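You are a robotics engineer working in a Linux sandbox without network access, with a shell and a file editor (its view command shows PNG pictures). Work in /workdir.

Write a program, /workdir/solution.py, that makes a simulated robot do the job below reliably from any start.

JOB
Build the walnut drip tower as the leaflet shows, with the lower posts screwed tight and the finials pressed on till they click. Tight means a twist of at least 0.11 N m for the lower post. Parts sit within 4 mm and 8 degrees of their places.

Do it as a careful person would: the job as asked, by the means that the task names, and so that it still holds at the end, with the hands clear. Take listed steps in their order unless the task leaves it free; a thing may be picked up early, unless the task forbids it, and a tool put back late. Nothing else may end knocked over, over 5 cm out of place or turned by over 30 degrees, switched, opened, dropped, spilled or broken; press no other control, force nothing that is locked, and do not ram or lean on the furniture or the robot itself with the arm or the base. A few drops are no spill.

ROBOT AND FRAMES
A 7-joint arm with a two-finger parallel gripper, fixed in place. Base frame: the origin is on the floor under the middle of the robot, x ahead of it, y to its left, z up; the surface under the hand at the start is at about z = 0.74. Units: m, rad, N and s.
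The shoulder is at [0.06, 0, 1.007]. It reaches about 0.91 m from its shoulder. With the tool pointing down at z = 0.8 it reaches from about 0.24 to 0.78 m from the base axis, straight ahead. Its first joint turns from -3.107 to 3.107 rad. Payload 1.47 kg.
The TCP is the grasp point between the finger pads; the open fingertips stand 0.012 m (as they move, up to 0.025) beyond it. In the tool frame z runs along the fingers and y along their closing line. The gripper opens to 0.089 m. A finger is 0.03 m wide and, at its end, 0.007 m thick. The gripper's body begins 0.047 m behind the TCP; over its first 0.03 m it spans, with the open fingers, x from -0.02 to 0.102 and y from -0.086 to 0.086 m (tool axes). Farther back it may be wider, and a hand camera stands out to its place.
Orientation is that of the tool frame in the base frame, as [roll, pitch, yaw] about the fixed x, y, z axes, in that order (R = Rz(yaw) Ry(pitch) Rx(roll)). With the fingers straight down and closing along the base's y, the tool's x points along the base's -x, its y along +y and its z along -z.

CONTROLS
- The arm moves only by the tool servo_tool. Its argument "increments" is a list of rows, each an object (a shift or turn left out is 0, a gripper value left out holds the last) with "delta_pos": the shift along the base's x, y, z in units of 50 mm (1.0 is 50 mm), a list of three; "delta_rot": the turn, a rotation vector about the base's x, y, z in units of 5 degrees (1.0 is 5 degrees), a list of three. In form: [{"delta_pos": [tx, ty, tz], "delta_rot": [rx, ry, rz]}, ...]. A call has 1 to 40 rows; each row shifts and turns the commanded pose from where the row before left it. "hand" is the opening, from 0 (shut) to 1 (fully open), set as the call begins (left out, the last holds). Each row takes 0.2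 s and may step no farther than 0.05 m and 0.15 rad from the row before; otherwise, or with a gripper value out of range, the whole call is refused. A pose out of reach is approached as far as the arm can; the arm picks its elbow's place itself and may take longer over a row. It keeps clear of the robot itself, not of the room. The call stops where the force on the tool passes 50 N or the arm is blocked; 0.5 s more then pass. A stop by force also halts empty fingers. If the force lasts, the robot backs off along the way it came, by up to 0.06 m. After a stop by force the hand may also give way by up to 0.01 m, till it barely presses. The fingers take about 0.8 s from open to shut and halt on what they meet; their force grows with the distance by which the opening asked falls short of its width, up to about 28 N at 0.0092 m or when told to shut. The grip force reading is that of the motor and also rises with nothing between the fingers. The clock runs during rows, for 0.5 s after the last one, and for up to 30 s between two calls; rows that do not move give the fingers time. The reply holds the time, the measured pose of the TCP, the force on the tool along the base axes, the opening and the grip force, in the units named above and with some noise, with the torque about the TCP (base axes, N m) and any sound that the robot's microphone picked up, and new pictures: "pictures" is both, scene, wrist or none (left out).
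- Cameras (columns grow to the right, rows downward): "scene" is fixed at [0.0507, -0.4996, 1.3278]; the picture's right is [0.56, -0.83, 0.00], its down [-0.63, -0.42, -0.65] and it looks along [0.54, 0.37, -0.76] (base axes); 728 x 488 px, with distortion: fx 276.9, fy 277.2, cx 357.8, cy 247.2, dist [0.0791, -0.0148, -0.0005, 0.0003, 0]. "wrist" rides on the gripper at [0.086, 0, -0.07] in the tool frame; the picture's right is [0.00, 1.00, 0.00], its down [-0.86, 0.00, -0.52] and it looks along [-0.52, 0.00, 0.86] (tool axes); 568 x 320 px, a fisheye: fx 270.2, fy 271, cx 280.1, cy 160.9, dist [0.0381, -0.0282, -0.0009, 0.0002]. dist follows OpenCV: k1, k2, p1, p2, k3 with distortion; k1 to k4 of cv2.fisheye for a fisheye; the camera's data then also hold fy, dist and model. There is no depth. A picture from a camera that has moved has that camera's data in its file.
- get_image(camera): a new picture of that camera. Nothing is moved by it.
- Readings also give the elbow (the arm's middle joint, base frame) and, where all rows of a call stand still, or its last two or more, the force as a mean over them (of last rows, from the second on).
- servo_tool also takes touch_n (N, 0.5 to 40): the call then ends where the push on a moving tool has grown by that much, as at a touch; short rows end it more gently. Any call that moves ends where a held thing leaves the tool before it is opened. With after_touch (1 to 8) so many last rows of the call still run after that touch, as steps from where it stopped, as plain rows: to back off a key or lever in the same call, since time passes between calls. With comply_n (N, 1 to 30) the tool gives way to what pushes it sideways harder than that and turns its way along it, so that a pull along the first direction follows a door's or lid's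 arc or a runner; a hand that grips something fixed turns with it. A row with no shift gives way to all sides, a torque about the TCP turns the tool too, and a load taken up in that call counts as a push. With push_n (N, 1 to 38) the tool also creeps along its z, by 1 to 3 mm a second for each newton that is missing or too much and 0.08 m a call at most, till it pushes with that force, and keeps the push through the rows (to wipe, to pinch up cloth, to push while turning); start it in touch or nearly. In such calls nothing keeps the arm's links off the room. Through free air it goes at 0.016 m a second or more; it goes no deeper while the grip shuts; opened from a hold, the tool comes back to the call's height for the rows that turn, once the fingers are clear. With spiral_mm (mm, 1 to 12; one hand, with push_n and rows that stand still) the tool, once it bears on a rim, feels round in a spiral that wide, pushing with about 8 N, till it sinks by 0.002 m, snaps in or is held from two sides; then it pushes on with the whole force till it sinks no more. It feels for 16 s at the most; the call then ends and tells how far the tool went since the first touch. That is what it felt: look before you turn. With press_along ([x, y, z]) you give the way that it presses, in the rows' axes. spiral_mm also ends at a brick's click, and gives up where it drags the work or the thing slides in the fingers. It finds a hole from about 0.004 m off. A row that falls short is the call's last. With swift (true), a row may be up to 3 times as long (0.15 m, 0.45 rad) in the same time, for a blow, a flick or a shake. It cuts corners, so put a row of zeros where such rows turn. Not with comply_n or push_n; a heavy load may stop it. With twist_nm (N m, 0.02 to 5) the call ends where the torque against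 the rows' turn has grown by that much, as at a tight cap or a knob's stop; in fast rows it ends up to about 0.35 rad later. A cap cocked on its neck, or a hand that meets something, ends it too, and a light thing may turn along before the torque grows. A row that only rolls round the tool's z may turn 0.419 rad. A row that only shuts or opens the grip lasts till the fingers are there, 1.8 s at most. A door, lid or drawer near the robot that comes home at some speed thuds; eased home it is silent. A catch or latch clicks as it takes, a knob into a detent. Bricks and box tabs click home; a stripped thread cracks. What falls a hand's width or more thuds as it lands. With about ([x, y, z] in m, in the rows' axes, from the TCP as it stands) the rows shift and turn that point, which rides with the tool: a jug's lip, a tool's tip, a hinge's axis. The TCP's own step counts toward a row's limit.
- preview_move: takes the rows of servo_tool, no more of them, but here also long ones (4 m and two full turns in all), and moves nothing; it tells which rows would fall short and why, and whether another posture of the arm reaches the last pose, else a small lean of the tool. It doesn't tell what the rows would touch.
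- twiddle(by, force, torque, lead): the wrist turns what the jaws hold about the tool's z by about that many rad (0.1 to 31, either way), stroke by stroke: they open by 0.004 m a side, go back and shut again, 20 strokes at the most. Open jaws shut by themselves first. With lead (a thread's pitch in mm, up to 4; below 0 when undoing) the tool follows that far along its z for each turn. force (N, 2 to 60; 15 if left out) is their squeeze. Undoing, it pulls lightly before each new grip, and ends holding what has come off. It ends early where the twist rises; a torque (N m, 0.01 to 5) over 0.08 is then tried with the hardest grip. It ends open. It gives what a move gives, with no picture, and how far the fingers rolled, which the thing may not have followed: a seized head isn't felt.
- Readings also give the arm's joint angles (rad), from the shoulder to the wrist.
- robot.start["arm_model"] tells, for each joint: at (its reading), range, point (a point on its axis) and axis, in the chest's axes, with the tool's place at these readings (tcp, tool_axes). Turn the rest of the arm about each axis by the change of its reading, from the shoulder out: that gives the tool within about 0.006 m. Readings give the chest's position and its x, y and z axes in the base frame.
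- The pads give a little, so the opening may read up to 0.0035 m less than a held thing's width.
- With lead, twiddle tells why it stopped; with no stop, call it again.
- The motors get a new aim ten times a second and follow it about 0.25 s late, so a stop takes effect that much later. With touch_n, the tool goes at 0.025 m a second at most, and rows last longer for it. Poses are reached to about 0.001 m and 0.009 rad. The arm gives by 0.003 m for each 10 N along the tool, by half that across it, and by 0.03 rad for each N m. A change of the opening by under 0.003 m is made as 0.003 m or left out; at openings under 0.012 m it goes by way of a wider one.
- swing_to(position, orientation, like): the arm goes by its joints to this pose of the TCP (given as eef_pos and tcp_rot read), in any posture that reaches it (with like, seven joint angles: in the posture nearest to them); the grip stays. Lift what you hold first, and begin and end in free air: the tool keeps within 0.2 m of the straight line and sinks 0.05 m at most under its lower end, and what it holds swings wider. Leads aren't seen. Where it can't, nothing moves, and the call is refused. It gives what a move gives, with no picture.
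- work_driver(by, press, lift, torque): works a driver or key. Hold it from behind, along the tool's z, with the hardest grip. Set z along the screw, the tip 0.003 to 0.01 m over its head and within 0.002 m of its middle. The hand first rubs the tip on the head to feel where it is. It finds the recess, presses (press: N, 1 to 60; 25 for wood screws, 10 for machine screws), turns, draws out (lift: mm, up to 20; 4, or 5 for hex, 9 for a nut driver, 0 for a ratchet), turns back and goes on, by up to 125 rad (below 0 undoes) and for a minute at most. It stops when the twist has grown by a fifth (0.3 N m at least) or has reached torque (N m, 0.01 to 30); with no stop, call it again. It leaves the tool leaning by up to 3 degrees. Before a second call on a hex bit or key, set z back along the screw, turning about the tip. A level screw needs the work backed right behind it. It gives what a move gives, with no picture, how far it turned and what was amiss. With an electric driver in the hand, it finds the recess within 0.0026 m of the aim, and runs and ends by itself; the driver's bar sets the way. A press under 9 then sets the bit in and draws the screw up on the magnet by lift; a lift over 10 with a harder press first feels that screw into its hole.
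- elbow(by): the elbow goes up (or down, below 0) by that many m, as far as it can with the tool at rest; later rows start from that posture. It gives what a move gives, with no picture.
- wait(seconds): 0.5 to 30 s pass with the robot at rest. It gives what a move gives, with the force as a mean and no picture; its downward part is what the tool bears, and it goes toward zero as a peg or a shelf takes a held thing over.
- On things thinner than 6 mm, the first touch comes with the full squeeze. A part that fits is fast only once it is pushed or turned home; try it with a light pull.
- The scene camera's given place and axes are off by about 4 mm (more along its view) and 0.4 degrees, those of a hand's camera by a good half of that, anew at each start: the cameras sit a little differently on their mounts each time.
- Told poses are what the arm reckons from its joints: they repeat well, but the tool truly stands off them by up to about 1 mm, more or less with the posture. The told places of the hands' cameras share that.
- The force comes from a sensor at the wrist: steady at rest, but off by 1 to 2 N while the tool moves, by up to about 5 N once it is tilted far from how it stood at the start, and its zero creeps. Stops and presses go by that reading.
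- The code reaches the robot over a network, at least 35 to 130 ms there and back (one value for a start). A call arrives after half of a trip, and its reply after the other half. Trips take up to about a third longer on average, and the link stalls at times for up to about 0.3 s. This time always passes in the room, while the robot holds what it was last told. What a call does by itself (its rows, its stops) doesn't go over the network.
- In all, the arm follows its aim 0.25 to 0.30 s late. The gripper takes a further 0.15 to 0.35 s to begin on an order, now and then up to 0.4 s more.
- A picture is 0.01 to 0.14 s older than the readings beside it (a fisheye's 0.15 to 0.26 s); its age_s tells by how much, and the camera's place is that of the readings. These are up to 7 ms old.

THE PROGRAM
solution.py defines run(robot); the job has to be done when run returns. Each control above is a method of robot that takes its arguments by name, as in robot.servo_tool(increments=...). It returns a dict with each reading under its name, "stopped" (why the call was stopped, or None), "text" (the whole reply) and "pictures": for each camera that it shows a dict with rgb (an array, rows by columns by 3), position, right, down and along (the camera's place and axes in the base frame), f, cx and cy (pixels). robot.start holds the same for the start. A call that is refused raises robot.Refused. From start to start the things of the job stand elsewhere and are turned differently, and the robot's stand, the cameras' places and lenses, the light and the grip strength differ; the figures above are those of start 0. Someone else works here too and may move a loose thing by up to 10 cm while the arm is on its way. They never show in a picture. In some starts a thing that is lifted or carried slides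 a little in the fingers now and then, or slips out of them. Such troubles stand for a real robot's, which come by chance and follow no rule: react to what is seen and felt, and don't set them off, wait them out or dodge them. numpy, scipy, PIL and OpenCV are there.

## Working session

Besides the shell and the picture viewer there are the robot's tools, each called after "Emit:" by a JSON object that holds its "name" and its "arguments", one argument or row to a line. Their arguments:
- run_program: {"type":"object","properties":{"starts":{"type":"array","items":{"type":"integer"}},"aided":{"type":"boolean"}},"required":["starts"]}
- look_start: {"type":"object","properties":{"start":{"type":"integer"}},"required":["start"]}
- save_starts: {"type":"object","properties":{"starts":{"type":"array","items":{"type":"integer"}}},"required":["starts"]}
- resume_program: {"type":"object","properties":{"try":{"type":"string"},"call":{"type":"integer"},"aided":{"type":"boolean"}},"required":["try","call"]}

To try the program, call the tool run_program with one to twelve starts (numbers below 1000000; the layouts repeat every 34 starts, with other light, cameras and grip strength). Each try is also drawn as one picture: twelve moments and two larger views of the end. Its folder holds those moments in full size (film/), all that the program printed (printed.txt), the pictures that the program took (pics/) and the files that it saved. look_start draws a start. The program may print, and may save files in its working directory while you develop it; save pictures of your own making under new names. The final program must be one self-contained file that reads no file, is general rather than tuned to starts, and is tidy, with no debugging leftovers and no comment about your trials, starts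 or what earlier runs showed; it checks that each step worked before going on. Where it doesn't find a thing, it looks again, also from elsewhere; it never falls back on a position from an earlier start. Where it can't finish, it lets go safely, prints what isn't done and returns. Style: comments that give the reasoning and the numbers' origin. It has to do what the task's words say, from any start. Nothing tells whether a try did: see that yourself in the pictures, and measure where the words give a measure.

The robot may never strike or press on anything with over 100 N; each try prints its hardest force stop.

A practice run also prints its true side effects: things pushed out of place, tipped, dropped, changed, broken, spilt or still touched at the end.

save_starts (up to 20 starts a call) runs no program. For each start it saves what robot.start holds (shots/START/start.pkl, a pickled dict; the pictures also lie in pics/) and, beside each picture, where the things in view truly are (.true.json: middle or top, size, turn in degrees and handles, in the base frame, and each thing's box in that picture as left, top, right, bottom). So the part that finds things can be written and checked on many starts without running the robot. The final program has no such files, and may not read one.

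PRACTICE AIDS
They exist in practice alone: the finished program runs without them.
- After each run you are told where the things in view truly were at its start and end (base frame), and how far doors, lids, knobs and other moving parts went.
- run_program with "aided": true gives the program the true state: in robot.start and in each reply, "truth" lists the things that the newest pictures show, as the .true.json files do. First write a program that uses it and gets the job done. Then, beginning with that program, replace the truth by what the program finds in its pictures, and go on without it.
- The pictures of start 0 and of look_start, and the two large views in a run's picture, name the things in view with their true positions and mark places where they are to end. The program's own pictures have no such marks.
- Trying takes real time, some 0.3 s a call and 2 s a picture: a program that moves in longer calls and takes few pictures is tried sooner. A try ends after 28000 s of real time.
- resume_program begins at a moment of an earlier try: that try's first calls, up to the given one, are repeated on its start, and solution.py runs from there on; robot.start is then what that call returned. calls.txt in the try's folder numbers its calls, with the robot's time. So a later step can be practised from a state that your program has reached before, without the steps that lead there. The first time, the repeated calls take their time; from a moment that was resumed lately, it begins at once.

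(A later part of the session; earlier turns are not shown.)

Emit:
{"name": "run_program", "arguments": {
  "starts": [147,148,149,150,151,152,153,154,155,156,157,158]
}}

```text
start 147: the program ran to its end; ended at 1201 s after 517 calls; force stops 0; side effects: none; picture: runs/043_start147/film.png
truly, at the start (base frame, m): walnut tower base middle [0.501, 0.317, 0.754], turned 39.0 degrees; upper post middle [0.368, 0.559, 0.82], turned -45.0 degrees; tower shelf middle [0.736, 0.169, 0.758], turned -53.0 degrees; white seat ring middle [0.566, 0.129, 0.754], turned -53.0 degrees; upper post middle [0.407, 0.52, 0.82], turned -45.0 degrees; tower shelf middle [0.67, 0.12, 0.758], turned -53.0 degrees; white seat ring middle [0.611, 0.069, 0.754], turned -53.0 degrees; drip carafe middle [0.214, 0.596, 0.796], turned 110.0 degrees; carafe cover middle [0.142, 0.524, 0.753], turned -45.0 degrees; brew glass middle [0.34, 0.371, 0.787], turned -168.0 degrees; stone filter middle [0.278, 0.463, 0.775], turned 20.0 degrees; shower dish middle [0.308, 0.228, 0.748], turned 91.0 degrees; drip valve middle [0.728, -0.154, 0.764], turned -118.0 degrees; water glass middle [0.163, 0.374, 0.794], turned -4.0 degrees; tower lid middle [0.523, 0.046, 0.76], turned -93.0 degrees; lower post middle [0.259, 0.669, 0.824], turned -45.0 degrees
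truly, at the end (base frame, m): walnut tower base middle [0.501, 0.317, 0.754], turned 39.0 degrees; upper post middle [0.445, 0.272, 0.964], turned -66.0 degrees; tower shelf middle [0.502, 0.317, 0.885], turned 39.0 degrees; white seat ring middle [0.502, 0.318, 1.028], turned 2.0 degrees; upper post middle [0.557, 0.363, 0.964], turned -67.0 degrees; tower shelf middle [0.502, 0.318, 1.023], turned 39.0 degrees; white seat ring middle [0.502, 0.317, 0.89], turned -16.0 degrees; drip carafe middle [0.502, 0.318, 0.808], turned 66.0 degrees; carafe cover middle [0.502, 0.318, 0.858], turned -104.0 degrees; brew glass middle [0.502, 0.317, 0.921], turned 178.0 degrees; stone filter middle [0.502, 0.317, 0.931], turned -1.0 degrees; shower dish middle [0.502, 0.318, 0.97], turned 25.0 degrees; drip valve middle [0.502, 0.318, 1.02], turned -25.0 degrees; water glass middle [0.502, 0.319, 1.073], turned -40.0 degrees; tower lid middle [0.503, 0.319, 1.128], turned -62.0 degrees; lower post middle [0.445, 0.272, 0.837], turned -92.0 degrees
Step 16: the drip valve sits too askew in the fingers.
Step 16: the drip valve was laid down to be taken anew.

start 148: the program ran to its end; ended at 1219 s after 524 calls; force stops 0; side effects: none; picture: runs/043_start148/film.png
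truly, at the start (base frame, m): walnut tower base middle [0.546, -0.065, 0.754], turned 4.0 degrees; upper post middle [0.597, 0.141, 0.82], turned -87.0 degrees; tower shelf middle [0.594, -0.375, 0.758], turned -90.0 degrees; white seat ring middle [0.434, -0.305, 0.754], turned -90.0 degrees; upper post middle [0.599, 0.086, 0.82], turned -87.0 degrees; tower shelf middle [0.512, -0.375, 0.758], turned -90.0 degrees; white seat ring middle [0.345, -0.334, 0.754], turned 47.0 degrees; drip carafe middle [0.502, 0.257, 0.796], turned -87.0 degrees; carafe cover middle [0.406, 0.268, 0.753], turned -87.0 degrees; brew glass middle [0.469, 0.099, 0.793], turned 167.0 degrees; stone filter middle [0.425, 0.168, 0.775], turned -87.0 degrees; shower dish middle [0.365, -0.102, 0.748], turned 143.0 degrees; drip valve middle [0.406, -0.62, 0.764], turned -137.0 degrees; water glass middle [0.315, 0.248, 0.794], turned 122.0 degrees; tower lid middle [0.355, -0.428, 0.76], turned 98.0 degrees; lower post middle [0.59, 0.296, 0.824], turned -87.0 degrees
truly, at the end (base frame, m): walnut tower base middle [0.546, -0.065, 0.754], turned 4.0 degrees; upper post middle [0.618, -0.06, 0.964], turned -109.0 degrees; tower shelf middle [0.546, -0.065, 0.885], turned 4.0 degrees; white seat ring middle [0.546, -0.065, 0.89], turned -59.0 degrees; upper post middle [0.474, -0.069, 0.964], turned -107.0 degrees; tower shelf middle [0.546, -0.064, 1.023], turned 3.0 degrees; white seat ring middle [0.546, -0.064, 1.028], turned 95.0 degrees; drip carafe middle [0.548, -0.064, 0.808], turned -122.0 degrees; carafe cover middle [0.548, -0.064, 0.858], turned -129.0 degrees; brew glass middle [0.546, -0.065, 0.921], turned 147.0 degrees; stone filter middle [0.546, -0.065, 0.931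], turned -114.0 degrees; shower dish middle [0.547, -0.065, 0.97], turned 169.0 degrees; drip valve middle [0.547, -0.064, 1.02], turned -82.0 degrees; water glass middle [0.547, -0.064, 1.073], turned 74.0 degrees; tower lid middle [0.548, -0.064, 1.128], turned 102.0 degrees; lower post middle [0.474, -0.07, 0.837], turned -118.0 degrees
Step 1: the lower post has slipped out of the fingers.
Step 10: the upper post has slipped and is barely held.

start 149: the program ran to its end; ended at 1266 s after 525 calls; force stops 0; side effects: none; picture: runs/043_start149/film.png
truly, at the start (base frame, m): walnut tower base middle [0.555, 0.36, 0.754], turned 75.0 degrees; upper post middle [0.431, 0.548, 0.82], turned -47.0 degrees; tower shelf middle [0.791, 0.19, 0.758], turned -45.0 degrees; white seat ring middle [0.629, 0.127, 0.754], turned -45.0 degrees; upper post middle [0.469, 0.508, 0.82], turned -47.0 degrees; tower shelf middle [0.733, 0.132, 0.758], turned -45.0 degrees; white seat ring middle [0.682, 0.074, 0.754], turned -45.0 degrees; drip carafe middle [0.284, 0.574, 0.796], turned -47.0 degrees; carafe cover middle [0.204, 0.52, 0.753], turned -47.0 degrees; brew glass middle [0.279, 0.319, 0.793], turned -162.0 degrees; stone filter middle [0.283, 0.458, 0.775], turned -47.0 degrees; shower dish middle [0.362, 0.226, 0.748], turned -54.0 degrees; drip valve middle [0.752, -0.142, 0.764], turned -4.0 degrees; water glass middle [0.121, 0.477, 0.794], turned 81.0 degrees; tower lid middle [0.607, 0.041, 0.76], turned -45.0 degrees; lower post middle [0.325, 0.661, 0.824], turned -47.0 degrees
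truly, at the end (base frame, m): walnut tower base middle [0.555, 0.361, 0.754], turned 75.0 degrees; upper post middle [0.536, 0.291, 0.964], turned -70.0 degrees; tower shelf middle [0.554, 0.36, 0.885], turned 75.0 degrees; white seat ring middle [0.554, 0.361, 1.028], turned -19.0 degrees; upper post middle [0.574, 0.43, 0.964], turned -63.0 degrees; tower shelf middle [0.554, 0.361, 1.023], turned 75.0 degrees; white seat ring middle [0.554, 0.361, 0.89], turned -15.0 degrees; drip carafe middle [0.554, 0.362, 0.808], turned -77.0 degrees; carafe cover middle [0.555, 0.362, 0.858], turned -70.0 degrees; brew glass middle [0.554, 0.361, 0.921], turned -177.0 degrees; stone filter middle [0.554, 0.36, 0.931], turned -69.0 degrees; shower dish middle [0.554, 0.361, 0.97], turned -62.0 degrees; drip valve middle [0.554, 0.361, 1.02], turned -176.0 degrees; water glass middle [0.555, 0.361, 1.073], turned 36.0 degrees; tower lid middle [0.555, 0.361, 1.128], turned -15.0 degrees; lower post middle [0.535, 0.291, 0.837], turned -108.0 degrees
Step 16: the drip valve was laid down to be taken anew.

start 150: the program ran to its end; ended at 1158 s after 484 calls; force stops 0; side effects: none; picture: runs/043_start150/film.png
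truly, at the start (base frame, m): walnut tower base middle [0.509, 0.292, 0.754], turned -140.0 degrees; upper post middle [0.404, 0.524, 0.82], turned -45.0 degrees; tower shelf middle [0.756, 0.155, 0.758], turned -45.0 degrees; white seat ring middle [0.593, 0.091, 0.754], turned -45.0 degrees; upper post middle [0.443, 0.485, 0.82], turned -45.0 degrees; tower shelf middle [0.698, 0.097, 0.758], turned -45.0 degrees; white seat ring middle [0.626, -0.077, 0.755], turned -98.0 degrees; drip carafe middle [0.289, 0.538, 0.796], turned -124.0 degrees; carafe cover middle [0.177, 0.489, 0.753], turned -45.0 degrees; brew glass middle [0.269, 0.304, 0.793], turned 91.0 degrees; stone filter middle [0.237, 0.414, 0.775], turned -4.0 degrees; shower dish middle [0.386, 0.169, 0.748], turned 171.0 degrees; drip valve middle [0.74, -0.126, 0.754], turned 5.0 degrees; water glass middle [0.09, 0.396, 0.788], turned 42.0 degrees; tower lid middle [0.571, 0.006, 0.76], turned -45.0 degrees; lower post middle [0.294, 0.634, 0.824], turned -45.0 degrees
truly, at the end (base frame, m): walnut tower base middle [0.509, 0.293, 0.754], turned -139.0 degrees; upper post middle [0.454, 0.246, 0.964], turned -72.0 degrees; tower shelf middle [0.509, 0.293, 0.885], turned 41.0 degrees; white seat ring middle [0.51, 0.292, 1.028], turned -25.0 degrees; upper post middle [0.564, 0.34, 0.964], turned -64.0 degrees; tower shelf middle [0.509, 0.293, 1.023], turned 41.0 degrees; white seat ring middle [0.509, 0.293, 0.89], turned -66.0 degrees; drip carafe middle [0.51, 0.293, 0.808], turned -159.0 degrees; carafe cover middle [0.511, 0.294, 0.858], turned -102.0 degrees; brew glass middle [0.509, 0.294, 0.921], turned 71.0 degrees; stone filter middle [0.509, 0.294, 0.931], turned -38.0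 degrees; shower dish middle [0.509, 0.293, 0.97], turned -156.0 degrees; drip valve middle [0.51, 0.293, 1.02], turned 151.0 degrees; water glass middle [0.51, 0.293, 1.073], turned -6.0 degrees; tower lid middle [0.51, 0.294, 1.128], turned -12.0 degrees; lower post middle [0.454, 0.246, 0.837], turned -97.0 degrees

start 151: the program ran to its end; ended at 2408 s after 804 calls; force stops 0; side effects: none; picture: runs/043_start151/film.png
truly, at the start (base frame, m): walnut tower base middle [0.508, 0.282, 0.754], turned -43.0 degrees; upper post middle [0.387, 0.517, 0.82], turned -45.0 degrees; tower shelf middle [0.756, 0.155, 0.758], turned -45.0 degrees; white seat ring middle [0.593, 0.091, 0.754], turned -45.0 degrees; upper post middle [0.426, 0.479, 0.82], turned -45.0 degrees; tower shelf middle [0.698, 0.097, 0.758], turned -45.0 degrees; white seat ring middle [0.646, 0.038, 0.754], turned -45.0 degrees; drip carafe middle [0.239, 0.538, 0.796], turned -45.0 degrees; carafe cover middle [0.176, 0.464, 0.753], turned -75.0 degrees; brew glass middle [0.354, 0.248, 0.787], turned -38.0 degrees; stone filter middle [0.233, 0.354, 0.775], turned -169.0 degrees; shower dish middle [0.327, 0.387, 0.754], turned -176.0 degrees; drip valve middle [0.752, -0.03, 0.76], turned -43.0 degrees; water glass middle [0.089, 0.427, 0.794], turned -135.0 degrees; tower lid middle [0.591, -0.025, 0.76], turned -151.0 degrees; lower post middle [0.277, 0.626, 0.824], turned -45.0 degrees
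truly, at the end (base frame, m): walnut tower base middle [0.51, 0.283, 0.754], turned -43.0 degrees; upper post middle [0.563, 0.234, 0.964], turned -80.0 degrees; tower shelf middle [0.51, 0.283, 0.885], turned -43.0 degrees; white seat ring middle [0.51, 0.283, 1.028], turned -25.0 degrees; upper post middle [0.457, 0.332, 0.964], turned -61.0 degrees; tower shelf middle [0.51, 0.283, 1.023], turned -43.0 degrees; white seat ring middle [0.509, 0.283, 0.89], turned -10.0 degrees; drip carafe middle [0.51, 0.283, 0.808], turned -102.0 degrees; carafe cover middle [0.51, 0.284, 0.858], turned -132.0 degrees; brew glass middle [0.509, 0.283, 0.921], turned -66.0 degrees; stone filter middle [0.509, 0.282, 0.931], turned 155.0 degrees; shower dish middle [0.509, 0.283, 0.97], turned 114.0 degrees; drip valve middle [0.51, 0.283, 1.02], turned 52.0 degrees; water glass middle [0.235, 0.457, 0.776], turned -21.0 degrees; tower lid middle [0.591, -0.026, 0.76], turned -151.0 degrees; lower post middle [0.457, 0.332, 0.837], turned -84.0 degrees
Step 1: the lower post has slipped and is barely held.
Step 5: the shelf has slipped out of the fingers.
Step 5: the shelf has slipped out of the fingers.
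Step 16: the drip valve can't be grasped where it is.
Step 17: the water glass has slipped out of the fingers.
Step 17: no water glass is to be seen.
Step 17: no water glass is to be seen.
Step 17: no water glass is to be seen.
Step 17: no water glass is to be seen.
Step 17: no water glass is to be seen.
Giving up: the water glass could not be set in place. Not in place: water glass, lid

start 152: the program ran to its end; ended at 1172 s after 479 calls; force stops 0; side effects: none; picture: runs/043_start152/film.png
truly, at the start (base frame, m): walnut tower base middle [0.493, -0.263, 0.754], turned 57.0 degrees; upper post middle [0.616, -0.012, 0.82], turned -90.0 degrees; tower shelf middle [0.594, -0.525, 0.758], turned -90.0 degrees; white seat ring middle [0.434, -0.455, 0.754], turned -90.0 degrees; upper post middle [0.616, -0.067, 0.82], turned -90.0 degrees; tower shelf middle [0.512, -0.525, 0.758], turned -90.0 degrees; white seat ring middle [0.434, -0.53, 0.754], turned -90.0 degrees; drip carafe middle [0.525, 0.108, 0.796], turned -90.0 degrees; carafe cover middle [0.43, 0.123, 0.753], turned -90.0 degrees; brew glass middle [0.338, -0.047, 0.793], turned 118.0 degrees; stone filter middle [0.446, 0.023, 0.775], turned -90.0 degrees; shower dish middle [0.312, -0.245, 0.748], turned 118.0 degrees; drip valve middle [0.397, -0.668, 0.77], turned -158.0 degrees; water glass middle [0.516, 0.012, 0.795], turned 174.0 degrees; tower lid middle [0.358, -0.5, 0.76], turned -90.0 degrees; lower post middle [0.615, 0.143, 0.824], turned -90.0 degrees
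truly, at the end (base frame, m): walnut tower base middle [0.493, -0.262, 0.754], turned 56.0 degrees; upper post middle [0.533, -0.202, 0.964], turned -111.0 degrees; tower shelf middle [0.494, -0.263, 0.885], turned 56.0 degrees; white seat ring middle [0.494, -0.262, 1.028], turned 145.0 degrees; upper post middle [0.453, -0.322, 0.964], turned -116.0 degrees; tower shelf middle [0.494, -0.262, 1.023], turned 56.0 degrees; white seat ring middle [0.494, -0.263, 0.89], turned -61.0 degrees; drip carafe middle [0.495, -0.263, 0.808], turned -107.0 degrees; carafe cover middle [0.495, -0.262, 0.858], turned -101.0 degrees; brew glass middle [0.494, -0.262, 0.921], turned 92.0 degrees; stone filter middle [0.494, -0.263, 0.931], turned -125.0 degrees; shower dish middle [0.495, -0.262, 0.97], turned -178.0 degrees; drip valve middle [0.495, -0.262, 1.02], turned -132.0 degrees; water glass middle [0.495, -0.262, 1.073], turned -153.0 degrees; tower lid middle [0.495, -0.262, 1.128], turned -63.0 degrees; lower post middle [0.453, -0.322, 0.837], turned -171.0 degrees
Step 8: the stone filter isn't where it was.

start 153: the program ran to its end; ended at 1260 s after 529 calls; force stops 0; side effects: none; picture: runs/043_start153/film.png
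truly, at the start (base frame, m): walnut tower base middle [0.485, -0.089, 0.754], turned 4.0 degrees; upper post middle [0.607, 0.087, 0.82], turned -89.0 degrees; tower shelf middle [0.594, -0.425, 0.758], turned -90.0 degrees; white seat ring middle [0.434, -0.355, 0.754], turned -90.0 degrees; upper post middle [0.607, 0.032, 0.82], turned -89.0 degrees; tower shelf middle [0.512, -0.425, 0.758], turned -90.0 degrees; white seat ring middle [0.434, -0.43, 0.754], turned -90.0 degrees; drip carafe middle [0.515, 0.206, 0.796], turned -89.0 degrees; carafe cover middle [0.42, 0.219, 0.753], turned -89.0 degrees; brew glass middle [0.486, 0.052, 0.793], turned -78.0 degrees; stone filter middle [0.352, 0.115, 0.775], turned -167.0 degrees; shower dish middle [0.399, 0.04, 0.754], turned -82.0 degrees; drip valve middle [0.368, -0.544, 0.764], turned -179.0 degrees; water glass middle [0.336, 0.209, 0.794], turned -44.0 degrees; tower lid middle [0.354, -0.444, 0.76], turned 14.0 degrees; lower post middle [0.605, 0.242, 0.824], turned -89.0 degrees
truly, at the end (base frame, m): walnut tower base middle [0.486, -0.089, 0.754], turned 4.0 degrees; upper post middle [0.414, -0.094, 0.964], turned -115.0 degrees; tower shelf middle [0.486, -0.089, 0.885], turned 4.0 degrees; white seat ring middle [0.487, -0.089, 1.028], turned -53.0 degrees; upper post middle [0.558, -0.083, 0.964], turned -100.0 degrees; tower shelf middle [0.486, -0.089, 1.023], turned 4.0 degrees; white seat ring middle [0.486, -0.088, 0.89], turned -47.0 degrees; drip carafe middle [0.487, -0.089, 0.808], turned -123.0 degrees; carafe cover middle [0.488, -0.089, 0.858], turned -130.0 degrees; brew glass middle [0.485, -0.088, 0.921], turned -97.0 degrees; stone filter middle [0.486, -0.088, 0.931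], turned 159.0 degrees; shower dish middle [0.486, -0.088, 0.97], turned -138.0 degrees; drip valve middle [0.487, -0.089, 1.02], turned 166.0 degrees; water glass middle [0.487, -0.089, 1.073], turned -99.0 degrees; tower lid middle [0.488, -0.089, 1.128], turned 56.0 degrees; lower post middle [0.414, -0.094, 0.837], turned -147.0 degrees
Step 16: the drip valve sits too askew in the fingers.
Step 16: the drip valve was laid down to be taken anew.

start 154: the program ran to its end; ended at 1231 s after 502 calls; force stops 0; side effects: none; picture: runs/043_start154/film.png
truly, at the start (base frame, m): walnut tower base middle [0.52, 0.224, 0.754], turned -47.0 degrees; upper post middle [0.439, 0.489, 0.82], turned -45.0 degrees; tower shelf middle [0.791, 0.119, 0.758], turned -45.0 degrees; white seat ring middle [0.629, 0.056, 0.754], turned -45.0 degrees; upper post middle [0.478, 0.45, 0.82], turned -45.0 degrees; tower shelf middle [0.733, 0.062, 0.758], turned -45.0 degrees; white seat ring middle [0.682, 0.003, 0.754], turned -45.0 degrees; drip carafe middle [0.291, 0.51, 0.796], turned -45.0 degrees; carafe cover middle [0.213, 0.453, 0.753], turned -45.0 degrees; brew glass middle [0.404, 0.274, 0.776], turned -143.0 degrees; stone filter middle [0.294, 0.393, 0.775], turned -45.0 degrees; shower dish middle [0.359, 0.195, 0.748], turned -46.0 degrees; drip valve middle [0.7, -0.127, 0.77], turned -23.0 degrees; water glass middle [0.128, 0.359, 0.788], turned 133.0 degrees; tower lid middle [0.607, -0.03, 0.76], turned -45.0 degrees; lower post middle [0.33, 0.598, 0.824], turned -45.0 degrees
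truly, at the end (base frame, m): walnut tower base middle [0.52, 0.224, 0.754], turned -47.0 degrees; upper post middle [0.569, 0.171, 0.964], turned -84.0 degrees; tower shelf middle [0.52, 0.225, 0.885], turned -47.0 degrees; white seat ring middle [0.521, 0.224, 1.028], turned 36.0 degrees; upper post middle [0.471, 0.277, 0.964], turned -55.0 degrees; tower shelf middle [0.52, 0.224, 1.023], turned -47.0 degrees; white seat ring middle [0.52, 0.225, 0.89], turned -18.0 degrees; drip carafe middle [0.521, 0.224, 0.808], turned -99.0 degrees; brew glass middle [0.52, 0.226, 0.921], turned -36.0 degrees; stone filter middle [0.52, 0.225, 0.931], turned -77.0 degrees; shower dish middle [0.52, 0.226, 0.97], turned -101.0 degrees; drip valve middle [0.521, 0.225, 1.02], turned 13.0 degrees; water glass middle [0.521, 0.224, 1.073], turned 79.0 degrees; tower lid middle [0.521, 0.224, 1.128], turned -17.0 degrees; lower post middle [0.569, 0.171, 0.837], turned -110.0 degrees; lower post middle [0.471, 0.277, 0.837], turned -64.0 degrees
Step 13: the finial isn't where it was.

start 155: the program ran to its end; ended at 1213 s after 517 calls; force stops 0; side effects: none; picture: runs/043_start155/film.png
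truly, at the start (base frame, m): walnut tower base middle [0.546, -0.286, 0.754], turned -92.0 degrees; upper post middle [0.606, -0.015, 0.82], turned -90.0 degrees; tower shelf middle [0.594, -0.525, 0.758], turned -90.0 degrees; white seat ring middle [0.434, -0.455, 0.754], turned -90.0 degrees; upper post middle [0.606, -0.07, 0.82], turned -90.0 degrees; tower shelf middle [0.512, -0.525, 0.758], turned -90.0 degrees; white seat ring middle [0.347, -0.465, 0.754], turned 102.0 degrees; drip carafe middle [0.516, 0.105, 0.796], turned -90.0 degrees; carafe cover middle [0.421, 0.12, 0.753], turned -90.0 degrees; brew glass middle [0.452, -0.195, 0.768], turned 164.0 degrees; stone filter middle [0.436, 0.02, 0.775], turned -90.0 degrees; shower dish middle [0.379, -0.24, 0.748], turned 34.0 degrees; drip valve middle [0.416, -0.625, 0.77], turned -90.0 degrees; water glass middle [0.354, 0.06, 0.794], turned -90.0 degrees; tower lid middle [0.354, -0.548, 0.76], turned 167.0 degrees; lower post middle [0.606, 0.14, 0.824], turned -90.0 degrees
truly, at the end (base frame, m): walnut tower base middle [0.546, -0.286, 0.754], turned -92.0 degrees; upper post middle [0.548, -0.214, 0.964], turned -114.0 degrees; tower shelf middle [0.546, -0.286, 0.885], turned -91.0 degrees; white seat ring middle [0.546, -0.286, 0.89], turned -69.0 degrees; upper post middle [0.544, -0.358, 0.964], turned -115.0 degrees; tower shelf middle [0.546, -0.287, 1.023], turned -92.0 degrees; white seat ring middle [0.546, -0.287, 1.028], turned 137.0 degrees; drip carafe middle [0.546, -0.286, 0.808], turned -136.0 degrees; carafe cover middle [0.547, -0.287, 0.858], turned -178.0 degrees; brew glass middle [0.547, -0.286, 0.921], turned -149.0 degrees; stone filter middle [0.547, -0.286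, 0.931], turned -130.0 degrees; shower dish middle [0.547, -0.286, 0.97], turned 48.0 degrees; drip valve middle [0.546, -0.287, 1.02], turned -67.0 degrees; water glass middle [0.546, -0.287, 1.073], turned -130.0 degrees; tower lid middle [0.547, -0.287, 1.128], turned -166.0 degrees; lower post middle [0.544, -0.358, 0.837], turned -170.0 degrees

start 156: the program ran to its end; ended at 1982 s after 752 calls; force stops 0; side effects: none; picture: runs/043_start156/film.png
truly, at the start (base frame, m): walnut tower base middle [0.554, -0.222, 0.754], turned 80.0 degrees; upper post middle [0.606, 0.035, 0.82], turned -90.0 degrees; tower shelf middle [0.594, -0.475, 0.758], turned -90.0 degrees; white seat ring middle [0.434, -0.405, 0.754], turned -90.0 degrees; upper post middle [0.606, -0.02, 0.82], turned -90.0 degrees; tower shelf middle [0.512, -0.475, 0.758], turned -90.0 degrees; white seat ring middle [0.434, -0.48, 0.754], turned -90.0 degrees; drip carafe middle [0.516, 0.155, 0.796], turned -90.0 degrees; carafe cover middle [0.421, 0.17, 0.753], turned -90.0 degrees; brew glass middle [0.563, -0.091, 0.775], turned -176.0 degrees; stone filter middle [0.436, 0.07, 0.775], turned -90.0 degrees; shower dish middle [0.401, -0.108, 0.748], turned -27.0 degrees; drip valve middle [0.454, -0.633, 0.763], turned 4.0 degrees; water glass middle [0.338, 0.072, 0.794], turned 12.0 degrees; tower lid middle [0.349, -0.49, 0.76], turned 117.0 degrees; lower post middle [0.606, 0.19, 0.824], turned -90.0 degrees
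truly, at the end (base frame, m): walnut tower base middle [0.554, -0.221, 0.754], turned 80.0 degrees; upper post middle [0.541, -0.292, 0.964], turned -138.0 degrees; tower shelf middle [0.554, -0.222, 0.885], turned -101.0 degrees; white seat ring middle [0.554, -0.222, 0.89], turned -61.0 degrees; upper post middle [0.567, -0.151, 0.964], turned -108.0 degrees; tower shelf middle [0.554, -0.221, 1.023], turned -101.0 degrees; white seat ring middle [0.554, -0.221, 1.028], turned -104.0 degrees; drip carafe middle [0.555, -0.222, 0.808], turned -153.0 degrees; carafe cover middle [0.555, -0.223, 0.858], turned -132.0 degrees; brew glass middle [0.554, -0.222, 0.921], turned 46.0 degrees; stone filter middle [0.554, -0.222, 0.931], turned -127.0 degrees; shower dish middle [0.554, -0.222, 0.97], turned -37.0 degrees; drip valve middle [0.555, -0.221, 1.02], turned -111.0 degrees; water glass middle [0.555, -0.221, 1.073], turned -28.0 degrees; tower lid middle [0.556, -0.222, 1.128], turned 150.0 degrees; lower post middle [0.541, -0.292, 0.837], turned -139.0 degrees
Step 1: the brew glass isn't where it was.
Step 1: the brew glass isn't where it was.
Step 1: the brew glass isn't where it was.
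Step 5: the shelf has slipped out of the fingers.
Step 6: the seat ring has slipped out of the fingers.
Step 16: the drip valve was laid down to be taken anew.

start 157: the program ran to its end; ended at 1138 s after 493 calls; force stops 0; side effects: none; picture: runs/043_start157/film.png
truly, at the start (base frame, m): walnut tower base middle [0.472, 0.334, 0.754], turned -132.0 degrees; upper post middle [0.368, 0.559, 0.82], turned -45.0 degrees; tower shelf middle [0.721, 0.19, 0.758], turned -45.0 degrees; white seat ring middle [0.558, 0.127, 0.754], turned -45.0 degrees; upper post middle [0.407, 0.52, 0.82], turned -45.0 degrees; tower shelf middle [0.663, 0.132, 0.758], turned -45.0 degrees; white seat ring middle [0.62, 0.057, 0.754], turned -45.0 degrees; drip carafe middle [0.22, 0.581, 0.796], turned -45.0 degrees; carafe cover middle [0.142, 0.524, 0.753], turned -45.0 degrees; brew glass middle [0.398, 0.384, 0.774], turned -18.0 degrees; stone filter middle [0.223, 0.464, 0.775], turned -45.0 degrees; shower dish middle [0.241, 0.375, 0.754], turned -45.0 degrees; drip valve middle [0.742, -0.063, 0.764], turned -104.0 degrees; water glass middle [0.137, 0.434, 0.794], turned -45.0 degrees; tower lid middle [0.536, 0.041, 0.76], turned -45.0 degrees; lower post middle [0.259, 0.669, 0.824], turned -45.0 degrees
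truly, at the end (base frame, m): walnut tower base middle [0.471, 0.334, 0.754], turned -131.0 degrees; upper post middle [0.424, 0.28, 0.964], turned -64.0 degrees; tower shelf middle [0.472, 0.334, 0.885], turned 49.0 degrees; white seat ring middle [0.472, 0.334, 1.028], turned 5.0 degrees; upper post middle [0.519, 0.388, 0.964], turned -63.0 degrees; tower shelf middle [0.472, 0.334, 1.023], turned 48.0 degrees; white seat ring middle [0.472, 0.334, 0.89], turned -14.0 degrees; drip carafe middle [0.472, 0.334, 0.808], turned -79.0 degrees; carafe cover middle [0.472, 0.334, 0.858], turned -108.0 degrees; brew glass middle [0.472, 0.334, 0.921], turned -127.0 degrees; stone filter middle [0.471, 0.333, 0.931], turned -78.0 degrees; shower dish middle [0.472, 0.334, 0.97], turned -79.0 degrees; drip valve middle [0.472, 0.335, 1.02], turned -56.0 degrees; water glass middle [0.472, 0.335, 1.073], turned -79.0 degrees; tower lid middle [0.473, 0.336, 1.128], turned -11.0 degrees; lower post middle [0.424, 0.28, 0.837], turned -94.0 degrees

start 158: the program ran to its end; ended at 1110 s after 460 calls; force stops 0; side effects: none; picture: runs/043_start158/film.png
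truly, at the start (base frame, m): walnut tower base middle [0.555, 0.244, 0.754], turned 107.0 degrees; upper post middle [0.439, 0.489, 0.82], turned -45.0 degrees; tower shelf middle [0.791, 0.119, 0.758], turned -45.0 degrees; white seat ring middle [0.629, 0.056, 0.754], turned -45.0 degrees; upper post middle [0.478, 0.45, 0.82], turned -45.0 degrees; tower shelf middle [0.733, 0.062, 0.758], turned -45.0 degrees; white seat ring middle [0.682, 0.003, 0.754], turned -45.0 degrees; drip carafe middle [0.291, 0.51, 0.796], turned -45.0 degrees; carafe cover middle [0.213, 0.453, 0.753], turned -45.0 degrees; brew glass middle [0.437, 0.399, 0.793], turned 150.0 degrees; stone filter middle [0.294, 0.393, 0.775], turned -45.0 degrees; shower dish middle [0.392, 0.168, 0.748], turned 125.0 degrees; drip valve middle [0.802, -0.114, 0.764], turned 46.0 degrees; water glass middle [0.165, 0.375, 0.794], turned 158.0 degrees; tower lid middle [0.581, -0.008, 0.76], turned 147.0 degrees; lower post middle [0.33, 0.598, 0.824], turned -45.0 degrees
truly, at the end (base frame, m): walnut tower base middle [0.555, 0.244, 0.754], turned 107.0 degrees; upper post middle [0.575, 0.175, 0.964], turned -81.0 degrees; tower shelf middle [0.555, 0.244, 0.885], turned 107.0 degrees; white seat ring middle [0.555, 0.245, 1.028], turned 0.0 degrees; upper post middle [0.534, 0.313, 0.964], turned -58.0 degrees; tower shelf middle [0.554, 0.244, 1.023], turned 106.0 degrees; white seat ring middle [0.555, 0.244, 0.89], turned -14.0 degrees; drip carafe middle [0.554, 0.244, 0.808], turned -66.0 degrees; carafe cover middle [0.555, 0.244, 0.858], turned -96.0 degrees; brew glass middle [0.555, 0.244, 0.921], turned 130.0 degrees; stone filter middle [0.554, 0.244, 0.931], turned -81.0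 degrees; shower dish middle [0.555, 0.244, 0.97], turned 142.0 degrees; drip valve middle [0.555, 0.245, 1.02], turned 78.0 degrees; water glass middle [0.555, 0.245, 1.073], turned 107.0 degrees; tower lid middle [0.556, 0.246, 1.128], turned 171.0 degrees; lower post middle [0.575, 0.175, 0.837], turned -113.0 degrees
```

```bash
cd /workdir; cmp solution.py /tmp/solution_v9.py && echo "solution.py is the clean v9"; ls runs/043_start151 runs/043_start151/film | head -40; ls runs/043_start151/pics | wc -l; cat runs/043_start151/printed.txt; cat /tmp/mg.py
```

```text
solution.py is the clean v9
runs/043_start151:
calls.txt
film
film.png
pics
printed.txt
solution.py

runs/043_start151/film:
00_0s.png
01_34s.png
02_87s.png
03_174s.png
04_279s.png
05_532s.png
06_765s.png
07_1086s.png
08_1494s.png
09_1752s.png
10_2051s.png
11_2408s.png
510
Step 1: the lower post has slipped and is barely held.
Step 5: the shelf has slipped out of the fingers.
Step 5: the shelf has slipped out of the fingers.
Step 16: the drip valve can't be grasped where it is.
Step 17: the water glass has slipped out of the fingers.
Step 17: no water glass is to be seen.
Step 17: no water glass is to be seen.
Step 17: no water glass is to be seen.
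Step 17: no water glass is to be seen.
Step 17: no water glass is to be seen.
Giving up: the water glass could not be set in place. Not in place: water glass, lid
import sys,glob,cv2,numpy as np,os
run,a,b=sys.argv[1],int(sys.argv[2]),int(sys.argv[3]); s=float(sys.argv[4]) if len(sys.argv)>4 else .7; cols=int(1900/(568*s))
fs=[f for f in sorted(glob.glob(f'/workdir/runs/{run}/pics/*_wrist.png'),key=lambda f:int(os.path.basename(f).split('_')[0])) if a<=int(os.path.basename(f).split('_')[0])<=b]
ims=[]
for f in fs:
    im=cv2.resize(cv2.imread(f),None,fx=s,fy=s,interpolation=cv2.INTER_AREA); cv2.putText(im,os.path.basename(f).split('_')[0],(3,16),0,.6,(0,255,255),2); ims.append(im)
while len(ims)%cols: ims.append(ims[0]*0)
cv2.imwrite('/workdir/v/a.png',np.vstack([np.hstack(ims[k:k+cols]) for k in range(0,len(ims),cols)]))
```

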